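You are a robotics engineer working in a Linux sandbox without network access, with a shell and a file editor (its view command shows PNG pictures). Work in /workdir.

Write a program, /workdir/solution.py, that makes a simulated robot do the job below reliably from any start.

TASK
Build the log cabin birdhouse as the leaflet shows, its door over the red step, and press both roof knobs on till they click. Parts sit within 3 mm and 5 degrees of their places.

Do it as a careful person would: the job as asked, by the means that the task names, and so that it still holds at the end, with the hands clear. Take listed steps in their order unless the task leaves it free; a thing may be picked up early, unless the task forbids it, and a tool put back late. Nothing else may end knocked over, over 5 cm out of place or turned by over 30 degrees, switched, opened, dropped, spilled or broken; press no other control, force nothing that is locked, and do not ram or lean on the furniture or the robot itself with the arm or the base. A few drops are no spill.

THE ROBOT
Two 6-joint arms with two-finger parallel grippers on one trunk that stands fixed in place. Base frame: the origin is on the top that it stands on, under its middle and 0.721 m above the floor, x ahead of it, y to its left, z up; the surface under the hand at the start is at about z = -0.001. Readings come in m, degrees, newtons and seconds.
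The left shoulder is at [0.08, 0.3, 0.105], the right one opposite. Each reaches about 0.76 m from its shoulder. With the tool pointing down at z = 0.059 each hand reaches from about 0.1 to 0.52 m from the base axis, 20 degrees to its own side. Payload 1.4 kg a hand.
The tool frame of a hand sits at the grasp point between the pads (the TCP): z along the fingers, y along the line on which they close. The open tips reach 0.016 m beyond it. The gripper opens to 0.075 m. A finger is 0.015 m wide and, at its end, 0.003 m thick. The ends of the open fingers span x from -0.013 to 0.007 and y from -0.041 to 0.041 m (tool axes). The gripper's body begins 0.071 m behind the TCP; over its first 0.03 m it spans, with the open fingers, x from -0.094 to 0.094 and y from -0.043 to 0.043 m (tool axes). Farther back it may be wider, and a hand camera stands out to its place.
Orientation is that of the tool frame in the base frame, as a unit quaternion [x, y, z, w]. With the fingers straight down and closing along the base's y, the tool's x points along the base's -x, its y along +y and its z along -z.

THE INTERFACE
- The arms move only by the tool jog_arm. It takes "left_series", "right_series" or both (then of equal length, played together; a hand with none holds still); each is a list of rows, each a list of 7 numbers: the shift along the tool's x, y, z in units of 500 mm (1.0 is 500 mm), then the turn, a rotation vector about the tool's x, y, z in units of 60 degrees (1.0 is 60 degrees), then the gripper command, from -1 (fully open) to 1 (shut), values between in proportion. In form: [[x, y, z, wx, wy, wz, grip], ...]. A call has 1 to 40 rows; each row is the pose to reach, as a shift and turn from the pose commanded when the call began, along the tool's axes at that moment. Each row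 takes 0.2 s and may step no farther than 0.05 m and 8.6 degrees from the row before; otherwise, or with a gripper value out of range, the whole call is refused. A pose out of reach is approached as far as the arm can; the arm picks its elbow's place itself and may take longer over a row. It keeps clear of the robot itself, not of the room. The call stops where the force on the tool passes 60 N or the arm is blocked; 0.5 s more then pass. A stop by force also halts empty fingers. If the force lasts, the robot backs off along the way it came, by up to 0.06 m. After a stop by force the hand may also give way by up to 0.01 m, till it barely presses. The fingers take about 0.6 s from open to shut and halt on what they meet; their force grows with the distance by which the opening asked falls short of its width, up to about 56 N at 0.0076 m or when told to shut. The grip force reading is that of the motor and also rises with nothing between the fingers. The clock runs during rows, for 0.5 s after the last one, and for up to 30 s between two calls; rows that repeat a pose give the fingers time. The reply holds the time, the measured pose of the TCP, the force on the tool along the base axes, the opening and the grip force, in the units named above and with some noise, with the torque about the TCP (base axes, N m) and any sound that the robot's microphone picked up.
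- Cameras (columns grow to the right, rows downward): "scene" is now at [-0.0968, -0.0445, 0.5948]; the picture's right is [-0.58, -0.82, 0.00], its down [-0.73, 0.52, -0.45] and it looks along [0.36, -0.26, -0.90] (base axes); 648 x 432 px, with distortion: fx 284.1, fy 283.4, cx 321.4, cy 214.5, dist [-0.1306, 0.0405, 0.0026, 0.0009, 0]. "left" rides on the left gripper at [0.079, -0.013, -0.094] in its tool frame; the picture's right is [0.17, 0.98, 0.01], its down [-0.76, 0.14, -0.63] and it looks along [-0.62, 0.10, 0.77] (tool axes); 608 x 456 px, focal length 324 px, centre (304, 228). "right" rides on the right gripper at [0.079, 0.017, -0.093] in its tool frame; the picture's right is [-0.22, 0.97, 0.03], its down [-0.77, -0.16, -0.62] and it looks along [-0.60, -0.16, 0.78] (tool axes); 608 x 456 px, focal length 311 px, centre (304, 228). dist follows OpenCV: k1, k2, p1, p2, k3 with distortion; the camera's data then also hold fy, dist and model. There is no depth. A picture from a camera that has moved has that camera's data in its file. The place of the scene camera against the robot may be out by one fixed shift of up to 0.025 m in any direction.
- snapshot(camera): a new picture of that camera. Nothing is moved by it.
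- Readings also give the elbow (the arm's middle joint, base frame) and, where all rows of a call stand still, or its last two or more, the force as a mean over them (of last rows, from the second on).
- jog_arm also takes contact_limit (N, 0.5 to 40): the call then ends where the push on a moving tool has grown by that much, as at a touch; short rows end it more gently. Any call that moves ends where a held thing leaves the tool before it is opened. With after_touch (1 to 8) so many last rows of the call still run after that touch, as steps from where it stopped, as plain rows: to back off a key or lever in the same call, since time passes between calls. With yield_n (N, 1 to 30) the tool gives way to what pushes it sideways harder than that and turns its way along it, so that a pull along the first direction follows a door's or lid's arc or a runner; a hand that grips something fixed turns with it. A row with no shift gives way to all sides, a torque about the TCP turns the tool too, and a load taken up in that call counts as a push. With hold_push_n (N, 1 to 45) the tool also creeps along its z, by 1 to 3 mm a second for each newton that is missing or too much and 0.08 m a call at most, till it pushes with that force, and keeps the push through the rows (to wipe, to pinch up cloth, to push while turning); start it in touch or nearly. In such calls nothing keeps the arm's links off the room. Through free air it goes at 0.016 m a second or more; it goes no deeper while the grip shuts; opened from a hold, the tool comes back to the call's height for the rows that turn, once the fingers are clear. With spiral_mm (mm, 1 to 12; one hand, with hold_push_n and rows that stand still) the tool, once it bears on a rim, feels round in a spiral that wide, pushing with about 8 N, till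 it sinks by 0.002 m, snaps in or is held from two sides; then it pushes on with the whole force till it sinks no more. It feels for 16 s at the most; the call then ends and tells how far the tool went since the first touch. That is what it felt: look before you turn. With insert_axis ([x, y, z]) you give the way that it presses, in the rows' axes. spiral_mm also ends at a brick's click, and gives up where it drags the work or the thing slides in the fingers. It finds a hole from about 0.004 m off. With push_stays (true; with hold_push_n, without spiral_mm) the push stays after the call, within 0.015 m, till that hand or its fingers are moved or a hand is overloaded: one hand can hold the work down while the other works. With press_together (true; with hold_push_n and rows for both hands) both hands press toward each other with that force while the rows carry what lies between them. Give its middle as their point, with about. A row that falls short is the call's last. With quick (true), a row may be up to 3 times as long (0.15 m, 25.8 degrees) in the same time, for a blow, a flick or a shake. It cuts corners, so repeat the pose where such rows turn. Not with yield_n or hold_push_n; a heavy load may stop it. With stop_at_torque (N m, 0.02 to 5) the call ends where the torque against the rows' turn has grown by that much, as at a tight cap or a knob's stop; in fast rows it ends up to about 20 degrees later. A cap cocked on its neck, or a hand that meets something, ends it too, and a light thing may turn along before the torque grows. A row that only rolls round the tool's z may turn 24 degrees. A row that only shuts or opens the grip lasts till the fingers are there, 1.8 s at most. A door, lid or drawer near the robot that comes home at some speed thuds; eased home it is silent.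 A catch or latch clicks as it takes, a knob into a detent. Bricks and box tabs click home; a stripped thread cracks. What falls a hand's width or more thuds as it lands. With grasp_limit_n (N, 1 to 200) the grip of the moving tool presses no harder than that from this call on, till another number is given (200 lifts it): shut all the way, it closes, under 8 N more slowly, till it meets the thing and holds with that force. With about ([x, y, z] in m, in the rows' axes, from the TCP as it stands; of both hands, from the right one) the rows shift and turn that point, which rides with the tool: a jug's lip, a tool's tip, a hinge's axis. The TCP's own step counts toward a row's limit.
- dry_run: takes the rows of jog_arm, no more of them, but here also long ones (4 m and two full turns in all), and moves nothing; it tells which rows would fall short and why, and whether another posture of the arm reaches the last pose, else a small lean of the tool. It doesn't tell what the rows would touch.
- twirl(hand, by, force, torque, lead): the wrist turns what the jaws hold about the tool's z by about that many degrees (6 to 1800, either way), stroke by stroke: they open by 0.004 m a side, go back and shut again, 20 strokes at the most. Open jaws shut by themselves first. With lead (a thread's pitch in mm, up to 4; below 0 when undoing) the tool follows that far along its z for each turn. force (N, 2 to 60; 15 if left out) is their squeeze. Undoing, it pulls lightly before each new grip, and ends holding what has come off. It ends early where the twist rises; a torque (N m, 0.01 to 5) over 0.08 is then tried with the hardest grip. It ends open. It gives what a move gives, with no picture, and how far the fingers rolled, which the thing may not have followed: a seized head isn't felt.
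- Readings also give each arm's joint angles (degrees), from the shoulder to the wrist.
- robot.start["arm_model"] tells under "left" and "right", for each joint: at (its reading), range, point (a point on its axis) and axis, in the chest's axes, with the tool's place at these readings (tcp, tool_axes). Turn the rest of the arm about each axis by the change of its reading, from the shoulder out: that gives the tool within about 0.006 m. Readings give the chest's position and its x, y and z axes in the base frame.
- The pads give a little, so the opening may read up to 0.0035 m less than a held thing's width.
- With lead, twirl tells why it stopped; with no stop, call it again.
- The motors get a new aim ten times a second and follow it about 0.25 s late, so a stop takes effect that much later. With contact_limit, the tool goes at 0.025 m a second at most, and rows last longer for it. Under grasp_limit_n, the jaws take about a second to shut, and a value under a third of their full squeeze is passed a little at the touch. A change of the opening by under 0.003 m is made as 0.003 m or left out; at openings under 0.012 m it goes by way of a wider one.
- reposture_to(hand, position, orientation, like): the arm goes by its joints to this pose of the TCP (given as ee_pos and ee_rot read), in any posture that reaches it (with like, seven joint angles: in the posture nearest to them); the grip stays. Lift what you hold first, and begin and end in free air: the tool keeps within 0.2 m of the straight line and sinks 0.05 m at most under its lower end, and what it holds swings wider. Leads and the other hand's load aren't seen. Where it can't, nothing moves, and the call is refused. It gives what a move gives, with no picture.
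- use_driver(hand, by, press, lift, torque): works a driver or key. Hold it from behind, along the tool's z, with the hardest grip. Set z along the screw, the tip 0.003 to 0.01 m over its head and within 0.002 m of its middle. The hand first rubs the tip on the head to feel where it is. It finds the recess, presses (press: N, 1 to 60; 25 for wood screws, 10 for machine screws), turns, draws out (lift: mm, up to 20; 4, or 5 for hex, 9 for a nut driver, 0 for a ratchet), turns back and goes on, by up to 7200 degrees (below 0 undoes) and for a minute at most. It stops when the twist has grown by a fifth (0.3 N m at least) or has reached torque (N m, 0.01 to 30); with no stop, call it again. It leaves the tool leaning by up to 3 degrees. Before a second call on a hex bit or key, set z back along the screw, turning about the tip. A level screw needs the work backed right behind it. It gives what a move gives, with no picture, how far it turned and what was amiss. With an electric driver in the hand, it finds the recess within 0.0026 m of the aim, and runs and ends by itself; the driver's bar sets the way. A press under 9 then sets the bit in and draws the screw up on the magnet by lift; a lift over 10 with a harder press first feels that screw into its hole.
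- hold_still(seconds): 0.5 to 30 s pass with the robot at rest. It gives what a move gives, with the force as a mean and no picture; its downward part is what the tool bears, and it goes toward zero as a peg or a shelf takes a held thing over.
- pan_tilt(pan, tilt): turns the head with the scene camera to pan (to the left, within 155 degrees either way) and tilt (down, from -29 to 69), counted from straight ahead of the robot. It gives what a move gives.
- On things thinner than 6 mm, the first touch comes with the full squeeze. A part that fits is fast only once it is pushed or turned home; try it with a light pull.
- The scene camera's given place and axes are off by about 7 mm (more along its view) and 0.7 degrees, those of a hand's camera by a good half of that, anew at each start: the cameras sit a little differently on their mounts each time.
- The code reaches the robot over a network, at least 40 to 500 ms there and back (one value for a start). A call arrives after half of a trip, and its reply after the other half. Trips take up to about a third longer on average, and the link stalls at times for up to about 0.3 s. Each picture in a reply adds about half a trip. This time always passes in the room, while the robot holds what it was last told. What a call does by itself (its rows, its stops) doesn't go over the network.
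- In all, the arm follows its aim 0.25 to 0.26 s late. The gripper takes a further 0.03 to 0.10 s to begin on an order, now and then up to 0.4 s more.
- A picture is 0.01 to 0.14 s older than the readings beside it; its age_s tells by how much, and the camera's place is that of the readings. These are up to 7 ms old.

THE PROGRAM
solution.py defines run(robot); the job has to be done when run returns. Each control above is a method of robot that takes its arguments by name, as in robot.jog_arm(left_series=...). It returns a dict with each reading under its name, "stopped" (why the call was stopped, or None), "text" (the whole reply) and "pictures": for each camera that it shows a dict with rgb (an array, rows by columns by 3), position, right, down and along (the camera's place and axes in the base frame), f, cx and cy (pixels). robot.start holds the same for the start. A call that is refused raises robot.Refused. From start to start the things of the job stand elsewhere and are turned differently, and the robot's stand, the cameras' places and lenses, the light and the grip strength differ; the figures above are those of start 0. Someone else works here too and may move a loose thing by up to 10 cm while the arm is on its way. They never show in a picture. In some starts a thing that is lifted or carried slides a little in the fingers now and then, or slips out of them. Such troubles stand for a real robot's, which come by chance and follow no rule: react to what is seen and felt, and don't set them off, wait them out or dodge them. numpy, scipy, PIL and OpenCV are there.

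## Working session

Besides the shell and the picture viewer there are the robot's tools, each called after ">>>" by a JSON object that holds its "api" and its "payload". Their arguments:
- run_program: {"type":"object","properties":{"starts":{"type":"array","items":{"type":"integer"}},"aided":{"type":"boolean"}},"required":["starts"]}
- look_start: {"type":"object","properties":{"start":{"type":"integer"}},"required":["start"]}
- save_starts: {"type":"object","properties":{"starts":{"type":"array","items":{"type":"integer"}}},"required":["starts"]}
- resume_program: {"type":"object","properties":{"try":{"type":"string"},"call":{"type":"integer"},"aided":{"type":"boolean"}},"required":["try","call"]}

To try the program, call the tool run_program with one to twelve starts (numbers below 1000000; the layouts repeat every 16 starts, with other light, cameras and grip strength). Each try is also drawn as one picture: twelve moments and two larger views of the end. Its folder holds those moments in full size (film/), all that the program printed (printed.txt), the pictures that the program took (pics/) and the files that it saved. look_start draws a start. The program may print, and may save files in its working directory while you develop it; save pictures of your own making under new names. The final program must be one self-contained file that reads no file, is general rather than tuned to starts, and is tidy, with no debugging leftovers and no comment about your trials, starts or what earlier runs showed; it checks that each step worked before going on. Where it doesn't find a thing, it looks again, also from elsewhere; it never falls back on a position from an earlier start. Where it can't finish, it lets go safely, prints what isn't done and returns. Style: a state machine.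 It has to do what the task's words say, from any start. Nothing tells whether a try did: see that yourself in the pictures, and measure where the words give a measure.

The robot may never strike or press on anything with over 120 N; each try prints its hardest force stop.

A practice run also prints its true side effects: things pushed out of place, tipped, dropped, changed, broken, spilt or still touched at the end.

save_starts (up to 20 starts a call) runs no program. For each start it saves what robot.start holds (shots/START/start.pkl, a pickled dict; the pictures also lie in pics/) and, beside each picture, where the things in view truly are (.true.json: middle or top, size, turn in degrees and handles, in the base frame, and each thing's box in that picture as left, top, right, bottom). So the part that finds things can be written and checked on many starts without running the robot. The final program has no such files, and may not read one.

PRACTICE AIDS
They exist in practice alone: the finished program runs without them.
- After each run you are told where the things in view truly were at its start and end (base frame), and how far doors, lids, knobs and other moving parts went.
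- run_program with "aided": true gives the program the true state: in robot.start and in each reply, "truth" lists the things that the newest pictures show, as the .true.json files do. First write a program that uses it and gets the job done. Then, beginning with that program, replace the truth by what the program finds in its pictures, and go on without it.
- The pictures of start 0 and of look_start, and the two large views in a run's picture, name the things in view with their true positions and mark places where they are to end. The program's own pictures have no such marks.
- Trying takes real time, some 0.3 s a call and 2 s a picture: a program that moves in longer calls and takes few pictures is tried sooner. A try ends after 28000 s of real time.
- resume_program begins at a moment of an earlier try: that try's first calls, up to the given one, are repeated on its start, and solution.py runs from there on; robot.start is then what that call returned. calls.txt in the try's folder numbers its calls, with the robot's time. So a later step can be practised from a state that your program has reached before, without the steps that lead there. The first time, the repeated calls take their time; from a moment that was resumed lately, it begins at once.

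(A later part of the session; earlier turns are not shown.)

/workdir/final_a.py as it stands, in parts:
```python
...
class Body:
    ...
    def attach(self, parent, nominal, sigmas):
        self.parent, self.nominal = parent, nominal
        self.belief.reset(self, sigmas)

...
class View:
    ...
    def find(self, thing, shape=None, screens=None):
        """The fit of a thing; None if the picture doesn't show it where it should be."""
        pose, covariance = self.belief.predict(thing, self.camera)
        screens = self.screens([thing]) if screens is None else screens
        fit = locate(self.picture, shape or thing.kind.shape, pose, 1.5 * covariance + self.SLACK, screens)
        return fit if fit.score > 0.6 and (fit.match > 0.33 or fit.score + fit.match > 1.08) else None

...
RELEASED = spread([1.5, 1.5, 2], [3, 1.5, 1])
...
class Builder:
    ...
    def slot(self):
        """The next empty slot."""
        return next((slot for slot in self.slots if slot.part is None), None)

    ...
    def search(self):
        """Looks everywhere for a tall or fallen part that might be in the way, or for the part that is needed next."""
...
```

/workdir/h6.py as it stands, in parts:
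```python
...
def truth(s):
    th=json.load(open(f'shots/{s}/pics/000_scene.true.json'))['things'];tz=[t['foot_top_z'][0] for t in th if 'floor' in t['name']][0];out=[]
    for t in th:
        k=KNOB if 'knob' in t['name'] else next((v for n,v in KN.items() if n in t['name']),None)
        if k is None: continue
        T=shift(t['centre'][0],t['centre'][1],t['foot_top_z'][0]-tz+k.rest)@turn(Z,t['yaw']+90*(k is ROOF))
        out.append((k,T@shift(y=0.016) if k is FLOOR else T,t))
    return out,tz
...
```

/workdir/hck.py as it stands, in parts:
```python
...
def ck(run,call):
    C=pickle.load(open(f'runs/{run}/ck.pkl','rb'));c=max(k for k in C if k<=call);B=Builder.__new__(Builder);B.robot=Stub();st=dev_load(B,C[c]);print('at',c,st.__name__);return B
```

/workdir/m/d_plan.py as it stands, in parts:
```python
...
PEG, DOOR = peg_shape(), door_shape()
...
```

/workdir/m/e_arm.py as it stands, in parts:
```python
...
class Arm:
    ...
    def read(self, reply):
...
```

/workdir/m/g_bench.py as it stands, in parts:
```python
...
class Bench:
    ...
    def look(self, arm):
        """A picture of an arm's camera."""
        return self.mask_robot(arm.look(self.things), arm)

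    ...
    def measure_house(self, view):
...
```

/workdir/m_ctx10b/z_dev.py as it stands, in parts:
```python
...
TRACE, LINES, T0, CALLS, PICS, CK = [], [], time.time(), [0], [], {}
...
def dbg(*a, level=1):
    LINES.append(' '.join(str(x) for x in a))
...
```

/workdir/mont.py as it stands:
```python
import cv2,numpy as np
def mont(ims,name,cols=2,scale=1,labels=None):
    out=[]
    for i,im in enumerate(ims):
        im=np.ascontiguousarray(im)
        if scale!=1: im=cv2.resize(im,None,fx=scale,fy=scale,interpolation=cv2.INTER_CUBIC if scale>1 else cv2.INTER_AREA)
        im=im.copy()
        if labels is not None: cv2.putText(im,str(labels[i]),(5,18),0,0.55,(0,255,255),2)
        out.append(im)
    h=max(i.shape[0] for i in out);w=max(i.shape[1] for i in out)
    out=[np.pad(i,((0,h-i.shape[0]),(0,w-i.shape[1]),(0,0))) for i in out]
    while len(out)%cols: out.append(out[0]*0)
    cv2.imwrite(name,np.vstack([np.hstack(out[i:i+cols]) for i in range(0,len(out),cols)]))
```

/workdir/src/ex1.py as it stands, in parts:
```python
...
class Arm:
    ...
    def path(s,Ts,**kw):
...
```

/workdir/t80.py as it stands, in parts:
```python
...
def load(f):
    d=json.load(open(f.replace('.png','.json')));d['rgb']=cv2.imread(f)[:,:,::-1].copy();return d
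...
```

```bash
cd /workdir; cat hck.py; awk '/== carry plain gable/{c++} c>=1' runs/033_start146/dbg.txt | awk '/== choose roof/{exit} {print}' | grep -v settle | tail -48 | cut -c1-150
```

```text
# load a checkpoint offline: B=ck(run,call)
__name__='x';exec(open('dv.py').read());exec(open('m/z_dev.py').read())
class Stub:
    Refused=KeyError
    def dry_run(s,**k): return {'text':''}
def ck(run,call):
    C=pickle.load(open(f'runs/{run}/ck.pkl','rb'));c=max(k for k in C if k<=call);B=Builder.__new__(Builder);B.robot=Stub();st=dev_load(B,C[c]);print('at',c,st.__name__);return B
     fit 92 gable@323,-280 n=89 sc=0.82 m=0.51 [-2.5 -0.4 -0.9 -1.3 -1.9  0.4] sd [2.3 0.4 2.1 1.5 1.8 0.5]
     fit 92 floor@338,-258 n=877 sc=0.77 m=0.60 [ 0.2 -0.3 -0.5 -0.4  0.  -0.2] sd [1.2 1.2 0.7 0.3 0.3 0.4]
     fit 92 floor@338,-257 n=58 sc=0.83 m=0.59 [ 0.3  0.8  0.9  0.3 -0.2 -0.3] sd [0.9 0.9 0.7 0.2 0.2 0.3]
     fit 92 short log@344,-316 n=161 sc=0.82 m=0.70 [ 0.1  0.1 -0.3 -0.2 -0.1  0. ] sd [0.5 0.5 0.6 0.7 0.2 0.3]
     fit 92 short log@332,-201 n=78 sc=0.70 m=0.51 [ 0.5  0.2 -0.3 -0.1  0.1  0.1] sd [0.4 0.4 0.6 0.7 0.2 0.3]
== seat plain gable t=711 call 538
   before look [-0.5 -0.5 11.8 -0.5 -0.4 12. ]
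     fit 93 gable@293,-263 n=90 sc=0.83 m=0.51 [-1.1 -0.1 -0.9  0.   0.9  0.4] sd [2.2 0.3 1.9 0.3 1.8 0.3]
     fit 93 floor@338,-257 n=785 sc=0.76 m=0.55 [ 1.5 -0.5 -0.2 -0.2  0.1  0. ] sd [0.7 0.7 0.6 0.2 0.2 0.2]
     fit 93 floor@338,-257 n=85 sc=0.72 m=0.31 [-0.5  0.4 -0.1  0.2  0.1 -0.1] sd [0.7 0.6 0.6 0.2 0.2 0.2]
     fit 93 short log@344,-316 n=103 sc=0.83 m=0.69 [-0.6 -1.7 -0.5 -0.1 -0.1  0.2] sd [0.5 0.5 0.6 0.7 0.2 0.2]
     fit 93 short log@332,-201 n=51 sc=0.83 m=0.62 [ 0.5 -0.2 -0.1  0.1  0.   0.1] sd [0.4 0.4 0.5 0.6 0.2 0.2]
   after look [ 0.3 -0.6 11.3  0.3 -0.6 10.6]
   hover [-0.4  0.5  9.5 -0.4  0.7  9.5] [ 1.4  0.  -0.4]
   pressed -3 [ 0.3 -2.   2.7  0.3 -2.1  2.6] [2.2 2.3 5.8]
     fit 94 gable@291,-264 n=87 sc=0.83 m=0.51 [-0.5 -0.2 -0.  -0.   0.5  0.4] sd [1.  0.2 1.1 0.5 1.2 0.3]
     fit 94 floor@338,-257 n=776 sc=0.75 m=0.56 [-1.7 -0.8 -1.1 -0.2  0.3 -0.3] sd [2.1 2.  1.6 0.5 0.5 0.6]
     fit 94 floor@338,-257 n=95 sc=0.75 m=0.59 [ 2.3 -0.6  0.1 -0.3  0.   0.3] sd [1.2 1.2 1.2 0.4 0.4 0.5]
     fit 94 short log@344,-316 n=96 sc=0.83 m=0.74 [ 1.4  2.4  0.  -0.3 -0.2 -0.4] sd [1.1 1.  1.  0.8 0.4 0.5]
     fit 94 short log@332,-202 n=36 sc=0.78 m=0.67 [-0.1 -0.2 -0.4  0.1 -0.1  0. ] sd [0.5 0.4 0.6 0.7 0.3 0.3]
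   SEEN [-0.9 -2.5  3.  -0.9 -1.6  2.7]
   before look [ 1.6 -0.9 11.4  1.6 -1.6 11.8]
     fit 95 gable@292,-266 n=91 sc=0.82 m=0.57 [-0.5 -0.   0.1  0.1  0.6  0.2] sd [2.1 0.2 1.8 0.2 1.7 0.2]
     fit 95 floor@338,-257 n=821 sc=0.74 m=0.52 [ 1.6 -0.7 -0.6 -0.1  0.1  0.2] sd [1.2 1.1 0.8 0.3 0.3 0.4]
     fit 95 floor@338,-257 n=98 sc=0.78 m=0.49 [-0.7  0.8 -0.2 -0.1  0.2 -0. ] sd [0.9 0.9 0.7 0.2 0.2 0.4]
     fit 95 short log@343,-318 n=99 sc=0.84 m=0.70 [-1.  -1.7  0.2  0.1 -0.1  0.5] sd [0.7 0.6 0.6 0.7 0.2 0.3]
     fit 95 short log@332,-201 n=47 sc=0.79 m=0.55 [-0.3 -0.4  0.4 -0.   0.1  0.1] sd [0.4 0.4 0.5 0.6 0.2 0.3]
   after look [ 2.6 -0.8 11.9  2.6 -2.1 11.2]
   hover [0.3 0.8 8.1 0.3 0.5 8.2] [ 0.7 -0.5 -1.5]
   pressed -3 [ 0.8 -0.2  1.5  0.8 -0.1  1.6] [1.3 1.2 5.9]
     fit 96 gable@293,-264 n=90 sc=0.83 m=0.55 [-0.3  0.1  0.1  0.1  0.5  0.2] sd [0.9 0.2 1.  0.5 1.1 0.3]
     fit 96 floor@338,-257 n=819 sc=0.75 m=0.50 [-0.5 -0.6 -0.7 -0.4  0.1 -0.3] sd [2.  2.  1.6 0.5 0.5 0.6]
     fit 96 floor@338,-257 n=98 sc=0.80 m=0.49 [ 2.6  0.9  0.3 -0.4 -0.2  0.1] sd [1.2 1.2 1.1 0.4 0.4 0.5]
     fit 96 short log@343,-316 n=112 sc=0.83 m=0.73 [-0.3  1.9 -0.2 -0.2 -0.2  0.3] sd [1.1 1.  0.9 0.7 0.4 0.5]
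     fit 96 short log@332,-202 n=33 sc=0.82 m=0.64 [-1.  -0.5 -0.  -0.   0.  -0.1] sd [0.5 0.4 0.6 0.7 0.3 0.3]
   SEEN [ 0.7 -0.   1.4  0.7  0.2  1.9]
== release plain gable t=735 call 560
   plumb [-0.9  3.7  0.7 -0.   3.7  0.7]
== check plain gable t=742 call 564
     fit 97 floor@338,-257 n=804 sc=0.76 m=0.55 [ 1.4 -0.7 -0.8 -0.3 -0.1 -0.1] sd [1.4 1.4 0.8 0.3 0.3 0.5]
     fit 97 floor@338,-256 n=71 sc=0.80 m=0.59 [ 1.1  0.3  0.4  0.1 -0.1 -0. ] sd [1.  1.  0.7 0.2 0.2 0.4]
     fit 97 short log@344,-317 n=120 sc=0.83 m=0.77 [-0.2  0.  -0.8 -0.  -0.2  0.2] sd [1.1 1.  0.6 0.7 0.2 0.6]
     fit 97 short log@332,-202 n=67 sc=0.83 m=0.66 [ 0.1  0.  -0.6  0.  -0.1 -0.1] sd [0.6 0.4 0.6 0.6 0.2 0.3]
     fit 97 gable@293,-261 n=130 sc=0.83 m=0.64 [-2.  -0.2 -1.2 -0.4 -0.3 -0.6] sd [1.6 1.5 2.1 3.  1.5 1. ]
   PLACED [ 1.7 -0.1 -1.5  1.7 -0.5 -0.9] vs nominal [-1.7 -0.2 -1.4 -0.3 -0.3 -0.6]
     fit 97 gable@293,-264 n=127 sc=0.83 m=0.64 [ 0.3 -0.2  0.  -0.3 -0.  -0.2] sd [0.8 0.7 0.5 1.  0.3 0.5]
   WALL [[-3.4, -0.2], [-3.7, -0.2], [-3.2, 0.0]]
   TRUTH {'short log 6': [-0.7, -0.9, -0.5], 'door gable': [-1.7, -1.0, -0.5], 'plain gable': [0.4, -0.6, -0.5]}
```

```bash
cd /workdir; cat > t87.py <<'E'
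import glob,sys,re,pickle,numpy as np
np.set_printoptions(precision=1,suppress=True,linewidth=200)
R=[]
def arr(l): return np.array(re.search(r'\[(.*?)\]',l).group(1).split(),float).reshape(-1,3)
for d in sorted(sum((glob.glob('runs/'+g) for g in sys.argv[1:]),[])):
    try: T={n:t for c,n,t in pickle.load(open(d+'/truth.pkl','rb'))}
    except: continue
    fl=[x for t in T.values() for x in (t['things'] if isinstance(t,dict) else t) if 'floor' in x['name']]
    if not fl: continue
    fl=fl[-1];z0=(fl['foot_top_z'][0]+fl['foot_top_z'][1]-0.0255+fl['centre'][2]-0.0128)/3
    for l in open(d+'/dbg.txt'):
        if l.startswith('== seat'): name=l[8:].split(' t=')[0]
        if l.startswith('     fit'): no=l.split()[1]
        if l.startswith('   pressed'): pz=arr(l)
        if l.startswith('   SEEN'):
            s=arr(l);t=T.get(int(no));t=t['things'] if isinstance(t,dict) else t
            kind=re.sub(r' \d','',name)
            if 'log' in name: i=int(name[-1])-1;zn=25.5+20*(i//2)+10*('short' in name)
            else: zn={'door gable':123.5,'plain gable':123.5,'roof':121,'knob':170.5}[kind]
            c=[x for x in t if kind in x['name'] and 'tray' not in x['name'] and (kind!='roof' or 'knob' not in x['name']) and np.hypot(*(np.array(x['centre'][:2])-fl['centre'][:2]))<0.09 and -3<(x['centre'][2]-z0)*1000-zn<14]
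            if c:
                z=max((x['centre'][2]+sum(x['foot_top_z']))/3 for x in c);R.append((kind.split()[-1],d[5:],int(no),(z-z0)*1000-zn,s[:,2].mean(),pz[:,2].mean(),s[:,2].max()))
pickle.dump(R,open('v/seen.pkl','wb'))
for k in ('log','gable','roof','knob'):
    a=np.array([r[3:] for r in R if r[0]==k])
    for nm,m in (('seated',a[:,0]<1.5),('high',a[:,0]>=1.5)):
        b=a[m]
        if len(b): print(k,nm,len(b),'true',b[:,0].mean().round(1),'seen-true',np.percentile(b[:,1]-b[:,0],[0,5,50,95,100]),'felt-true',np.percentile(b[:,2]-b[:,0],[0,5,50,95,100]))
for r in R:
    if r[0]=='gable' and r[3]>1.5: print(r[1:3],np.array(r[3:]))
E
python t87.py '02[0-8]_*' '033_*'
```

```text
log seated 728 true 0.4 seen-true [-2.  -0.9 -0.   0.8  2. ] felt-true [-2.2 -1.  -0.2  0.5  1.5]
log high 108 true 4.6 seen-true [-1.4 -1.   0.   1.   3. ] felt-true [-1.8 -1.4 -0.4  0.9  3. ]
gable seated 109 true 0.1 seen-true [-2.9 -1.9 -0.4  0.6  1.1] felt-true [-2.8 -1.9 -0.5  0.6  1. ]
gable high 33 true 4.2 seen-true [-4.1 -3.2 -0.7  0.5  2.5] felt-true [-3.6 -3.3 -1.   0.6  3.9]
roof seated 58 true -0.0 seen-true [-2.2 -1.7 -0.2  0.6  0.9] felt-true [-1.5 -1.4 -0.4  0.3  1.2]
roof high 1 true 12.1 seen-true [-0.7 -0.7 -0.7 -0.7 -0.7] felt-true [-0.7 -0.7 -0.7 -0.7 -0.7]
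knob seated 35 true 0.6 seen-true [-0.8 -0.6  0.2  2.1  2.5] felt-true [-1.3 -1.  -0.1  1.6  2. ]
('020_start77', 91) [5.3 4.3 4.2 5.1]
('020_start78', 96) [4.3 4.1 3.8 4.3]
('020_start78', 98) [4.3 3.6 3.1 3.8]
('020_start78', 100) [4.3 3.9 3.8 4.1]
('020_start83', 102) [4.3 3.  2.6 3.5]
('020_start87', 88) [3.3 3.3 3.7 3.8]
('020_start87', 90) [3.9 3.8 4.4 4.1]
('020_start87', 92) [3.3 3.8 4.  4.4]
('020_start87', 95) [3.3 3.5 3.8 3.6]
('020_start87', 97) [3.9 4.5 4.3 4.8]
('020_start87', 99) [4.3 4.2 4.4 4.8]
('022_start92', 92) [4.9 4.2 4.8 4.8]
('022_start92', 99) [5.3 7.8 9.2 8.3]
('023_start103', 83) [4.3 3.8 3.4 4. ]
('023_start106', 89) [4.3 3.3 2.5 4. ]
('025_start105', 143) [1.9 0.1 0.  0.5]
('025_start107', 94) [ 1.6 -1.3 -0.9 -1. ]
('025_start107', 99) [5.3 2.8 2.9 3. ]
('025_start115', 96) [4.9 1.9 2.  2. ]
('025_start122', 84) [3.3 3.5 3.  4.2]
('028_start126', 96) [3.9 3.6 3.5 3.8]
('028_start126', 98) [3.9 3.8 3.4 4. ]
('028_start126', 100) [4.3 3.5 3.4 3.7]
('028_start133', 92) [5.3 3.  2.8 3.3]
('028_start133', 94) [5.3 2.6 2.8 2.7]
('028_start134', 91) [3.9 3.5 2.8 3.5]
('033_start136', 88) [4.9 2.6 2.7 2.8]
('033_start136', 90) [5.3 2.2 2.5 2.3]
('033_start139', 100) [4.6 4.8 4.5 4.9]
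('033_start141', 90) [ 1.9 -0.1 -0.3  0.2]
('033_start141', 95) [ 2.9 -1.1 -0.7 -0.5]
('033_start146', 94) [5.9 2.9 2.7 3. ]
('033_start146', 96) [4.9 1.6 1.6 1.9]
```

```bash
cd /workdir; cat tv.py; python tv.py 033_start146 92 96 s=1.3 c=2 only=gable; grep -n "plan right gable\|at pick" runs/033_start146/dbg.txt | sed -n '13,20p' | cut -c1-140
```

```text
# tv.py run nos... [s=scale] [c=x0,y0,x1,y1] [raw] [g=gamma]: overlay of traced fits
import sys,pickle,cv2,numpy as np
from mont import *
P,T=pickle.load(open(f'runs/{sys.argv[1]}/trace.pkl','rb'));o=dict(a.split('=') for a in sys.argv[2:] if '=' in a);s=float(o.get('s',1));ims=[];nos=[int(a) for a in sys.argv[2:] if a.lstrip('-').isdigit()]
for n in nos:
    im=cv2.resize(cv2.imdecode(P[n]['png'],1),None,fx=s,fy=s,interpolation=cv2.INTER_CUBIC);im=(255*(im/255.)**float(o.get('g',1))).astype(np.uint8)
    for k,t in enumerate([t for t in T if t['no']==n%len(P) and 'raw' not in sys.argv and o.get('only','') in t['name']]):
        for p,w in zip((t['px']+.5)*s-.5,t['w']): cv2.circle(im,(int(p[0]*16),int(p[1]*16)),12,(0,0,255) if w<.4 else [(0,255,0),(255,255,0),(255,0,255),(0,255,255)][k%4],-1,cv2.LINE_AA,4)
    if 'c' in o: x0,y0,x1,y1=(np.array(o['c'].split(','),float)*s).astype(int);im=im[y0:y1,x0:x1]
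    ims.append(im)
mont(ims,'v/t.png',int(o.get('n',2)),1,nos)
779:   at pick [ 0.5 -0.   0.7  0.   0.1  0.2]
823:   plan right gable@262,-15 0.9 180 [24.   0.  55.8] 0 Plan tool 0 att 0 False
832:   at pick [-0.6  0.1 -1.1 -0.1  0.1  0.2]
879:   plan right gable@199,-4 0.88 180 [24.   0.  55.8] 0 Plan tool 0 att 0 False
888:   at pick [-0.9  0.1 -1.1 -0.1  0.1 -0. ]
961:   at pick [-0.4  0.  -2.4 -0.  -0.3  0.1]
1006:   at pick [-0.5  0.7  0.3  0.  -0.1 -0.2]
1051:   at pick [ 0.2 -0.   2.  -0.1  0.2 -0. ]Traceback (most recent call last):
  File "/workdir/tv.py", line 9, in <module>
    if 'c' in o: x0,y0,x1,y1=(np.array(o['c'].split(','),float)*s).astype(int);im=im[y0:y1,x0:x1]
                 ^^^^^^^^^^^
ValueError: not enough values to unpack (expected 4, got 1)
```

View /workdir/v/t.png

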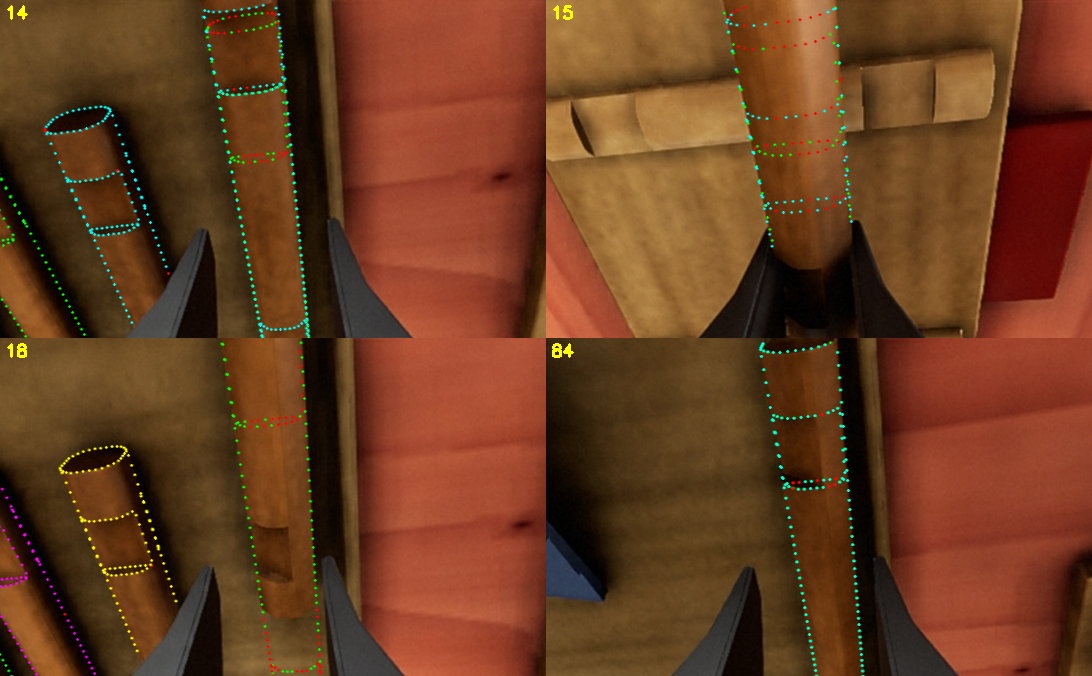

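```bash
cd /workdir; python tv.py 033_start146 92 96 s=2 c=180,0,450,400 only=gable g=0.6
```

```text
(no output)
```

View /workdir/v/t.png

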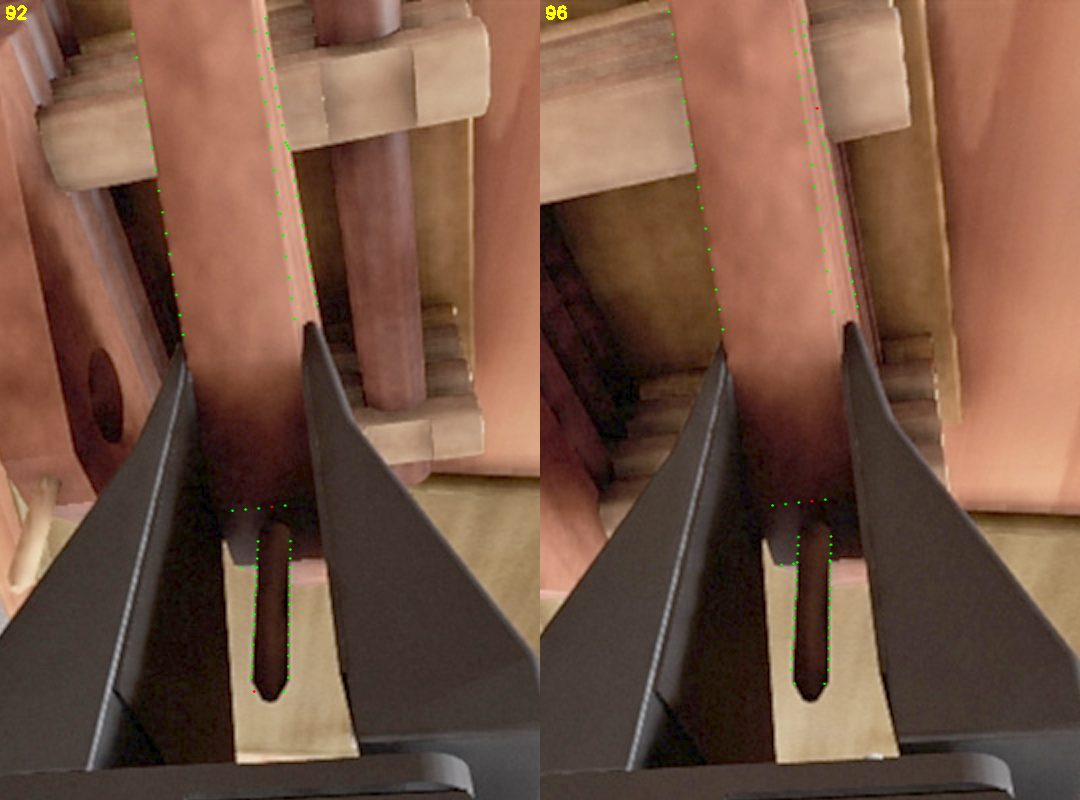

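```bash
cd /workdir; cat > t88.py <<'E'
import glob,sys,re,pickle,numpy as np
np.set_printoptions(precision=1,suppress=True,linewidth=200)
R=[]
for d in sorted(sum((glob.glob('runs/'+g) for g in sys.argv[1:]),[])):
    L=open(d+'/dbg.txt').read().splitlines()
    for i,l in enumerate(L[:-1]):
        if (l.startswith('== carry') or l.startswith('   before look')) and L[i+1].startswith('     fit'):
            m=re.match(r'\s+fit (\d+) (.*?)@\S+ n=(\d+) sc=(\S+) m=(\S+) \[(.*?)\]',L[i+1])
            first=l.startswith('== carry'); retry=not first and not L[i-1].startswith('== seat')
            if float(m[4])>0.7: R.append((m[2].split()[-1],'carry' if first else 'retry' if retry else 'seat',d[5:],m[1],np.array(m[6].split(),float)[[0,2,4]]))
for k in ('log','gable','roof','knob'):
    for w in ('carry','seat','retry'):
        a=np.array([r[4] for r in R if r[:2]==(k,w)])
        if len(a)>3: print(k,w,len(a),'median',np.median(a,0),'mad sd',1.48*np.median(abs(a-np.median(a,0)),0))
big=[r for r in R if r[0] in('log',) and r[1]!='retry' and (abs(r[4])>[2.5,2.5,2.5]).any()]
print(len(big)); print('; '.join('%s %s %s'%(r[2].replace('_start','/'),r[1][0],r[4]) for r in big[:60]))
E
python t88.py '02[0-8]_*' '033_*'
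```

```text
Traceback (most recent call last):
  File "/workdir/t88.py", line 5, in <module>
    L=open(d+'/dbg.txt').read().splitlines()
      ~~~~^^^^^^^^^^^^^^
FileNotFoundError: [Errno 2] No such file or directory: 'runs/021_start79/dbg.txt'
```

```bash
cd /workdir; sed -i "s#^    L=open(d+'/dbg.txt')#    if not glob.glob(d+'/dbg.txt'): continue\n    L=open(d+'/dbg.txt')#" t88.py; python t88.py '02[0-8]_*' '033_*'
```

```text
log carry 736 median [-0.8  0.6  0. ] mad sd [0.8 0.7 0.3]
log seat 710 median [0. 0. 0.] mad sd [0.1 0.1 0.1]
log retry 122 median [0. 0. 0.] mad sd [0.  0.1 0.1]
gable carry 131 median [-0.5  0.2  0. ] mad sd [0.9 1.  0.3]
gable seat 119 median [0. 0. 0.] mad sd [0.3 0.3 0.1]
gable retry 24 median [0. 0. 0.] mad sd [0.1 0.1 0. ]
roof carry 59 median [0.1 0.5 0. ] mad sd [0.6 0.4 0.1]
roof seat 61 median [0. 0. 0.] mad sd [0. 0. 0.]
knob carry 120 median [-0.3  0.2  0. ] mad sd [0.7 0.8 0.3]
knob seat 113 median [-0.1 -0.1  0. ] mad sd [0.1 0.1 0.3]
knob retry 4 median [0.1 0.1 0. ] mad sd [0.1 0.1 0.1]
32
020/77 c [-3.5  1.1  0.3]; 020/77 c [-3.2  0.9  0.3]; 020/77 c [-4.   1.6  0.4]; 020/77 c [-8.   0.1  0.3]; 020/78 c [-2.8  1.2  0.4]; 020/79 c [-2.7  2.1  0.3]; 020/87 c [-1.8  2.8  0. ]; 020/87 c [-3.3 -0.1  0.5]; 022/93 c [-3.5  0.3  0.1]; 022/93 c [-4.   1.1  0.2]; 022/93 c [-2.4  2.5 -3.2]; 022/95 c [-4.1  0.2  0. ]; 023/106 c [-0.5  2.9 -0.6]; 023/112 c [-2.5 -5.9 -7. ]; 023/112 c [-2.   3.5  0.2]; 025/101 c [-1.9  3.  -0.1]; 025/109 c [-2.8  1.8 -0. ]; 025/109 c [-2.6  1.   0.1]; 025/111 c [-4.3  2.2  0.5]; 025/113 c [-1.3  3.5 -0.1]; 025/114 c [-2.8  1.6  0.3]; 025/122 c [-2.6  0.1 -0. ]; 028/125 c [-3.2  3.  -0.4]; 028/131 c [-0.2 -3.3 -1.4]; 028/131 c [-2.4  4.   0.3]; 033/135 c [-2.6  1.   1.6]; 033/135 c [-3.1 -1.1 -0. ]; 033/139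 c [ 0.3 -4.  -0.5]; 033/141 c [-3.7  1.1  0.2]; 033/141 c [-3.2  0.7  0.4]; 033/141 c [-3.  -0.2  0.8]; 033/143 c [-3.7 -0.1  0.3]
```

```bash
cd /workdir; cat > t89.py <<'E'
import pickle,numpy as np,itertools,os
np.set_printoptions(precision=1,suppress=True,linewidth=200)
R=[r for r in pickle.load(open('v/seen.pkl','rb')) if r[0]=='gable'];O=[]
for run,rs in itertools.groupby(R,key=lambda r:r[1]):
    if not os.path.exists(f'runs/{run}/trace.pkl'): continue
    P,T=pickle.load(open(f'runs/{run}/trace.pkl','rb'))
    for r in rs:
        t=[t for t in T if t['no']==r[2] and 'gable' in t['name']][0];p=P[r[2]]
        eye=np.linalg.inv(t['pose'])[:3,3]*1000;e=t['pose']@[np.sign(eye[0])*.0849,0,.0137,1]
        O.append((e[1]/e[2]*p['f']+p['cy'],*eye,p['f'],r[4]-r[3],int(run.split('start')[1]),r[2]))
O=np.array(O);pickle.dump(O,open('v/o.pkl','wb'))
for nm,m in (('end seen',O[:,0]>6),('end unseen',O[:,0]<=6)):
    for n2,m2 in (('in slab',abs(O[:,2])<10),('10-18',(abs(O[:,2])>=10)&(abs(O[:,2])<18)),('>18',abs(O[:,2])>=18)):
        b=O[m&m2]
        if len(b): print(nm,n2,len(b),len(set(b[:,6])),np.percentile(b[:,5],[0,10,50,90,100]))
print(np.percentile(O[:,:5],[0,10,50,90,100],axis=0)); print(O[O[:,5]<-1.7])
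E
python t89.py
```

```text
end seen in slab 7 3 [-0.1 -0.1  0.3  1.4  2.5]
end seen 10-18 18 8 [-0.7 -0.6  0.1  0.6  0.7]
end seen >18 17 10 [-1.3 -1.3 -0.4  0.2  0.6]
end unseen in slab 15 8 [-1.  -0.9 -0.2  0.5  0.6]
end unseen 10-18 43 21 [-3.  -1.8 -0.5  0.4  1.1]
end unseen >18 42 19 [-4.1 -2.9 -1.1 -0.3  0.1]
[[-98.3  61.4 -26.9 139.2 306.3]
 [-34.7  86.2 -22.8 145.6 310.7]
 [ -7.5  97.6 -16.2 150.5 341.1]
 [ 31.1 105.3  -9.9 157.4 380.8]
 [ 53.1 112.7  -4.7 175.2 388.2]]
[[-72.7  91.5 -24.7 154.5 375.8  -1.7  86.   86. ]
 [-33.9  87.3 -21.2 144.3 349.1  -2.2  88.  108. ]
 [-28.8  95.6 -19.2 149.  310.9  -2.1  93.  106. ]
 [-20.6 105.7 -15.6 157.3 384.1  -1.8 105.  143. ]
 [ -3.  101.5 -21.9 149.2 365.   -2.9 107.   94. ]
 [ -0.6  99.6 -21.5 148.6 365.   -2.5 107.   99. ]
 [  1.  101.5 -22.  147.8 365.   -2.9 107.  101. ]
 [ -1.8 103.6 -16.2 159.1 375.6  -1.9 114.   87. ]
 [ -0.3 103.5 -14.1 157.4 375.6  -1.8 114.   92. ]
 [  0.9 100.7 -22.9 152.6 344.1  -2.3 115.   91. ]
 [  1.8  98.6 -23.5 155.5 344.1  -3.  115.   96. ]
 [-30.3  98.8 -19.4 149.2 376.4  -2.  127.   92. ]
 [-25.2  93.7 -21.8 148.7 340.8  -2.3 133.   92. ]
 [-24.9  93.6 -21.9 148.7 340.8  -2.7 133.   94. ]
 [-21.4  94.4 -18.4 144.2 340.8  -1.8 133.   99. ]
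 [-32.2  86.  -12.4 164.  386.5  -2.3 136.   88. ]
 [-31.   86.1 -12.4 164.4 386.5  -3.  136.   90. ]
 [-18.8  99.1 -23.9 147.4 339.9  -2.  141.   90. ]
 [-10.9 103.4 -23.8 146.6 339.9  -4.1 141.   95. ]
 [-21.  112.3 -24.6 154.2 382.1  -2.3 146.   89. ]
 [-19.1 112.7 -24.9 154.6 382.1  -3.1 146.   94. ]
 [-18.7 111.3 -24.8 155.8 382.1  -3.3 146.   96. ]]
```

```bash
cd /workdir; cat dv.py | head -12; cat > t90.py <<'E'
exec(open('hck.py').read())
import json,re,glob
def load(f):
    d=json.load(open(f.replace('.png','.json')));d['rgb']=cv2.imread(f)[:,:,::-1].copy();return d
B=ck('033_start146',575);arm=B.bench.right
print(B.slot.name)
for n in (610,614):
    d=load('runs/029_start146/pics/%d_right.png'%n);B.robot.snapshot=lambda **k:{'pictures':{'right':d}};arm.robot=B.robot
    s=B.slots[13];s.part.attach(B.bench.house,s.nominal,RELEASED)
    v=B.bench.look(arm);B.bench.measure_house(v);v.find(s.part);v.find(B.slots[12].part);v.find(s.part,PEG);v.find(B.slots[12].part,PEG)
print('\n'.join(LINES))
R={}
for f in glob.glob('runs/02[0-8]_*/dbg.txt')+glob.glob('runs/033*/dbg.txt'):
    L=open(f).read().splitlines()
    for i,l in enumerate(L):
        if l.startswith('   PLACED'):
            m=re.match(r'\s+fit (\d+) (.*?)@\S+ n=(\d+) sc=(\S+) m=(\S+) \[(.*?)\]',L[i-1]);t=np.array(l.split('[')[-1][:-1].split(),float)
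            R.setdefault(m[2],[]).append((float(m[4]),float(m[5]),float(m[4])+float(m[5]),abs(t[3]),abs(t[4])))
np.set_printoptions(precision=2)
for k,a in R.items(): print(k,len(a),'low',*np.percentile(a,[0,2,50],axis=0)[:,:3],'tilt',*np.percentile(a,[98,100],axis=0)[:,3:])
E
python t90.py
```

```text
# dev helpers
import pickle,glob,time,json,os,sys
from mont import *
for f in sorted(glob.glob('/workdir/m/[a-y]_*.py')): exec(compile(open(f).read(),f,'exec'))
np.set_printoptions(precision=2,suppress=True,linewidth=170)
U=np.r_[[1000]*3,[57.2958]*3]
def draw(pic,items,scale=2,screens=(),gamma=1):
    im=cv2.resize(np.ascontiguousarray(pic.rgb[:,:,::-1]),None,fx=scale,fy=scale,interpolation=cv2.INTER_CUBIC)
    if gamma!=1: im=(255*(im/255.)**gamma).astype(np.uint8)
    for k,(sh,T) in enumerate(items):
        o=Outline(pic,sh,T,[it for j,it in enumerate(items) if j!=k]+list(screens))
        for p in (o.pixels+.5)*scale-.5: cv2.circle(im,(int(p[0]*16),int(p[1]*16)),12,[(0,255,0),(255,255,0),(255,0,255)][k%3],-1,cv2.LINE_AA,4)
at 567 choose
roof
     fit 0 floor@338,-256 n=740 sc=0.70 m=0.46 [-2.  -0.2  0.7 -0.3  0.4 -0.8] sd [0.4 0.3 0.4 0.2 0.2 0.2]
     fit 0 floor@338,-256 n=74 sc=0.77 m=0.50 [ 0.5  0.1  0.6 -0.  -0.1  0.1] sd [0.4 0.3 0.4 0.2 0.2 0.2]
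     fit 0 gable@293,-261 n=133 sc=0.69 m=0.50 [ 0.3 -1.3 -3.9 10.5 -0.8 -2.1] sd [1.5 1.5 2.  3.  1.5 1. ]
     fit 0 gable@383,-255 n=165 sc=0.78 m=0.62 [-1.  -0.5 -0.7 -0.1  0.  -0.5] sd [0.7 0.5 0.5 0.3 0.2 0.3]
     fit 0 gable@293,-261 n=32 sc=0.73 m=0.46 [-0.5  0.8 -2.  -4.2 -0.9  0. ] sd [1.5 1.5 2.  3.  1.5 1. ]
     fit 0 gable@383,-255 n=32 sc=0.82 m=0.70 [-0.6 -0.1 -0.4  0.  -0.2 -0.1] sd [0.7 0.5 0.5 0.3 0.2 0.3]
   MOVING [-94.3  10.5  -3.9]
     fit 1 floor@338,-256 n=1083 sc=0.69 m=0.38 [-1.   0.2 -0.1  0.5  0.7 -0.1] sd [1.2 1.1 0.8 0.3 0.2 0.3]
     fit 1 floor@338,-256 n=123 sc=0.82 m=0.65 [-0.7  0.1  0.2 -0.2  0.2  0. ] sd [0.9 0.9 0.7 0.2 0.2 0.3]
     fit 1 gable@293,-261 n=176 sc=0.77 m=0.49 [-2.2  1.6  0.9 13.3 -0.9  0.3] sd [1.6 1.6 2.1 3.  1.5 1. ]
     fit 1 gable@383,-255 n=181 sc=0.77 m=0.37 [ 0.9 -0.4  0.  -0.   0.1 -0.1] sd [0.8 0.7 0.7 0.3 0.2 0.4]
     fit 1 gable@293,-261 n=0 sc=0.00 m=0.00 [0. 0. 0. 0. 0. 0.] sd [1.6 1.6 2.1 3.  1.5 1. ]
     fit 1 gable@383,-255 n=12 sc=0.86 m=0.67 [ 0.6  0.1 -0.  -0.1  0.2  0.1] sd [0.8 0.7 0.7 0.3 0.2 0.4]
long log 365 low [0.73 0.54 1.27] [0.78 0.59 1.39] [0.83 0.67 1.52] tilt [2.92 0.8 ] [5.1 1.6]
short log 365 low [0.72 0.37 1.16] [0.76 0.45 1.24] [0.82 0.66 1.48] tilt [4.17 0.7 ] [4.9 1.4]
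gable 118 low [0.75 0.31 1.08] [0.75 0.35 1.16] [0.83 0.67 1.5 ] tilt [1.  1.2] [1.3 1.5]
roof 65 low [0.75 0.46 1.21] [0.75 0.49 1.25] [0.81 0.67 1.49] tilt [0.3  0.67] [0.4 0.7]
knob 117 low [0.71 0.47 1.18] [0.75 0.7  1.46] [0.81 0.77 1.58] tilt [0.9 0.4] [1.4 0.6]
```

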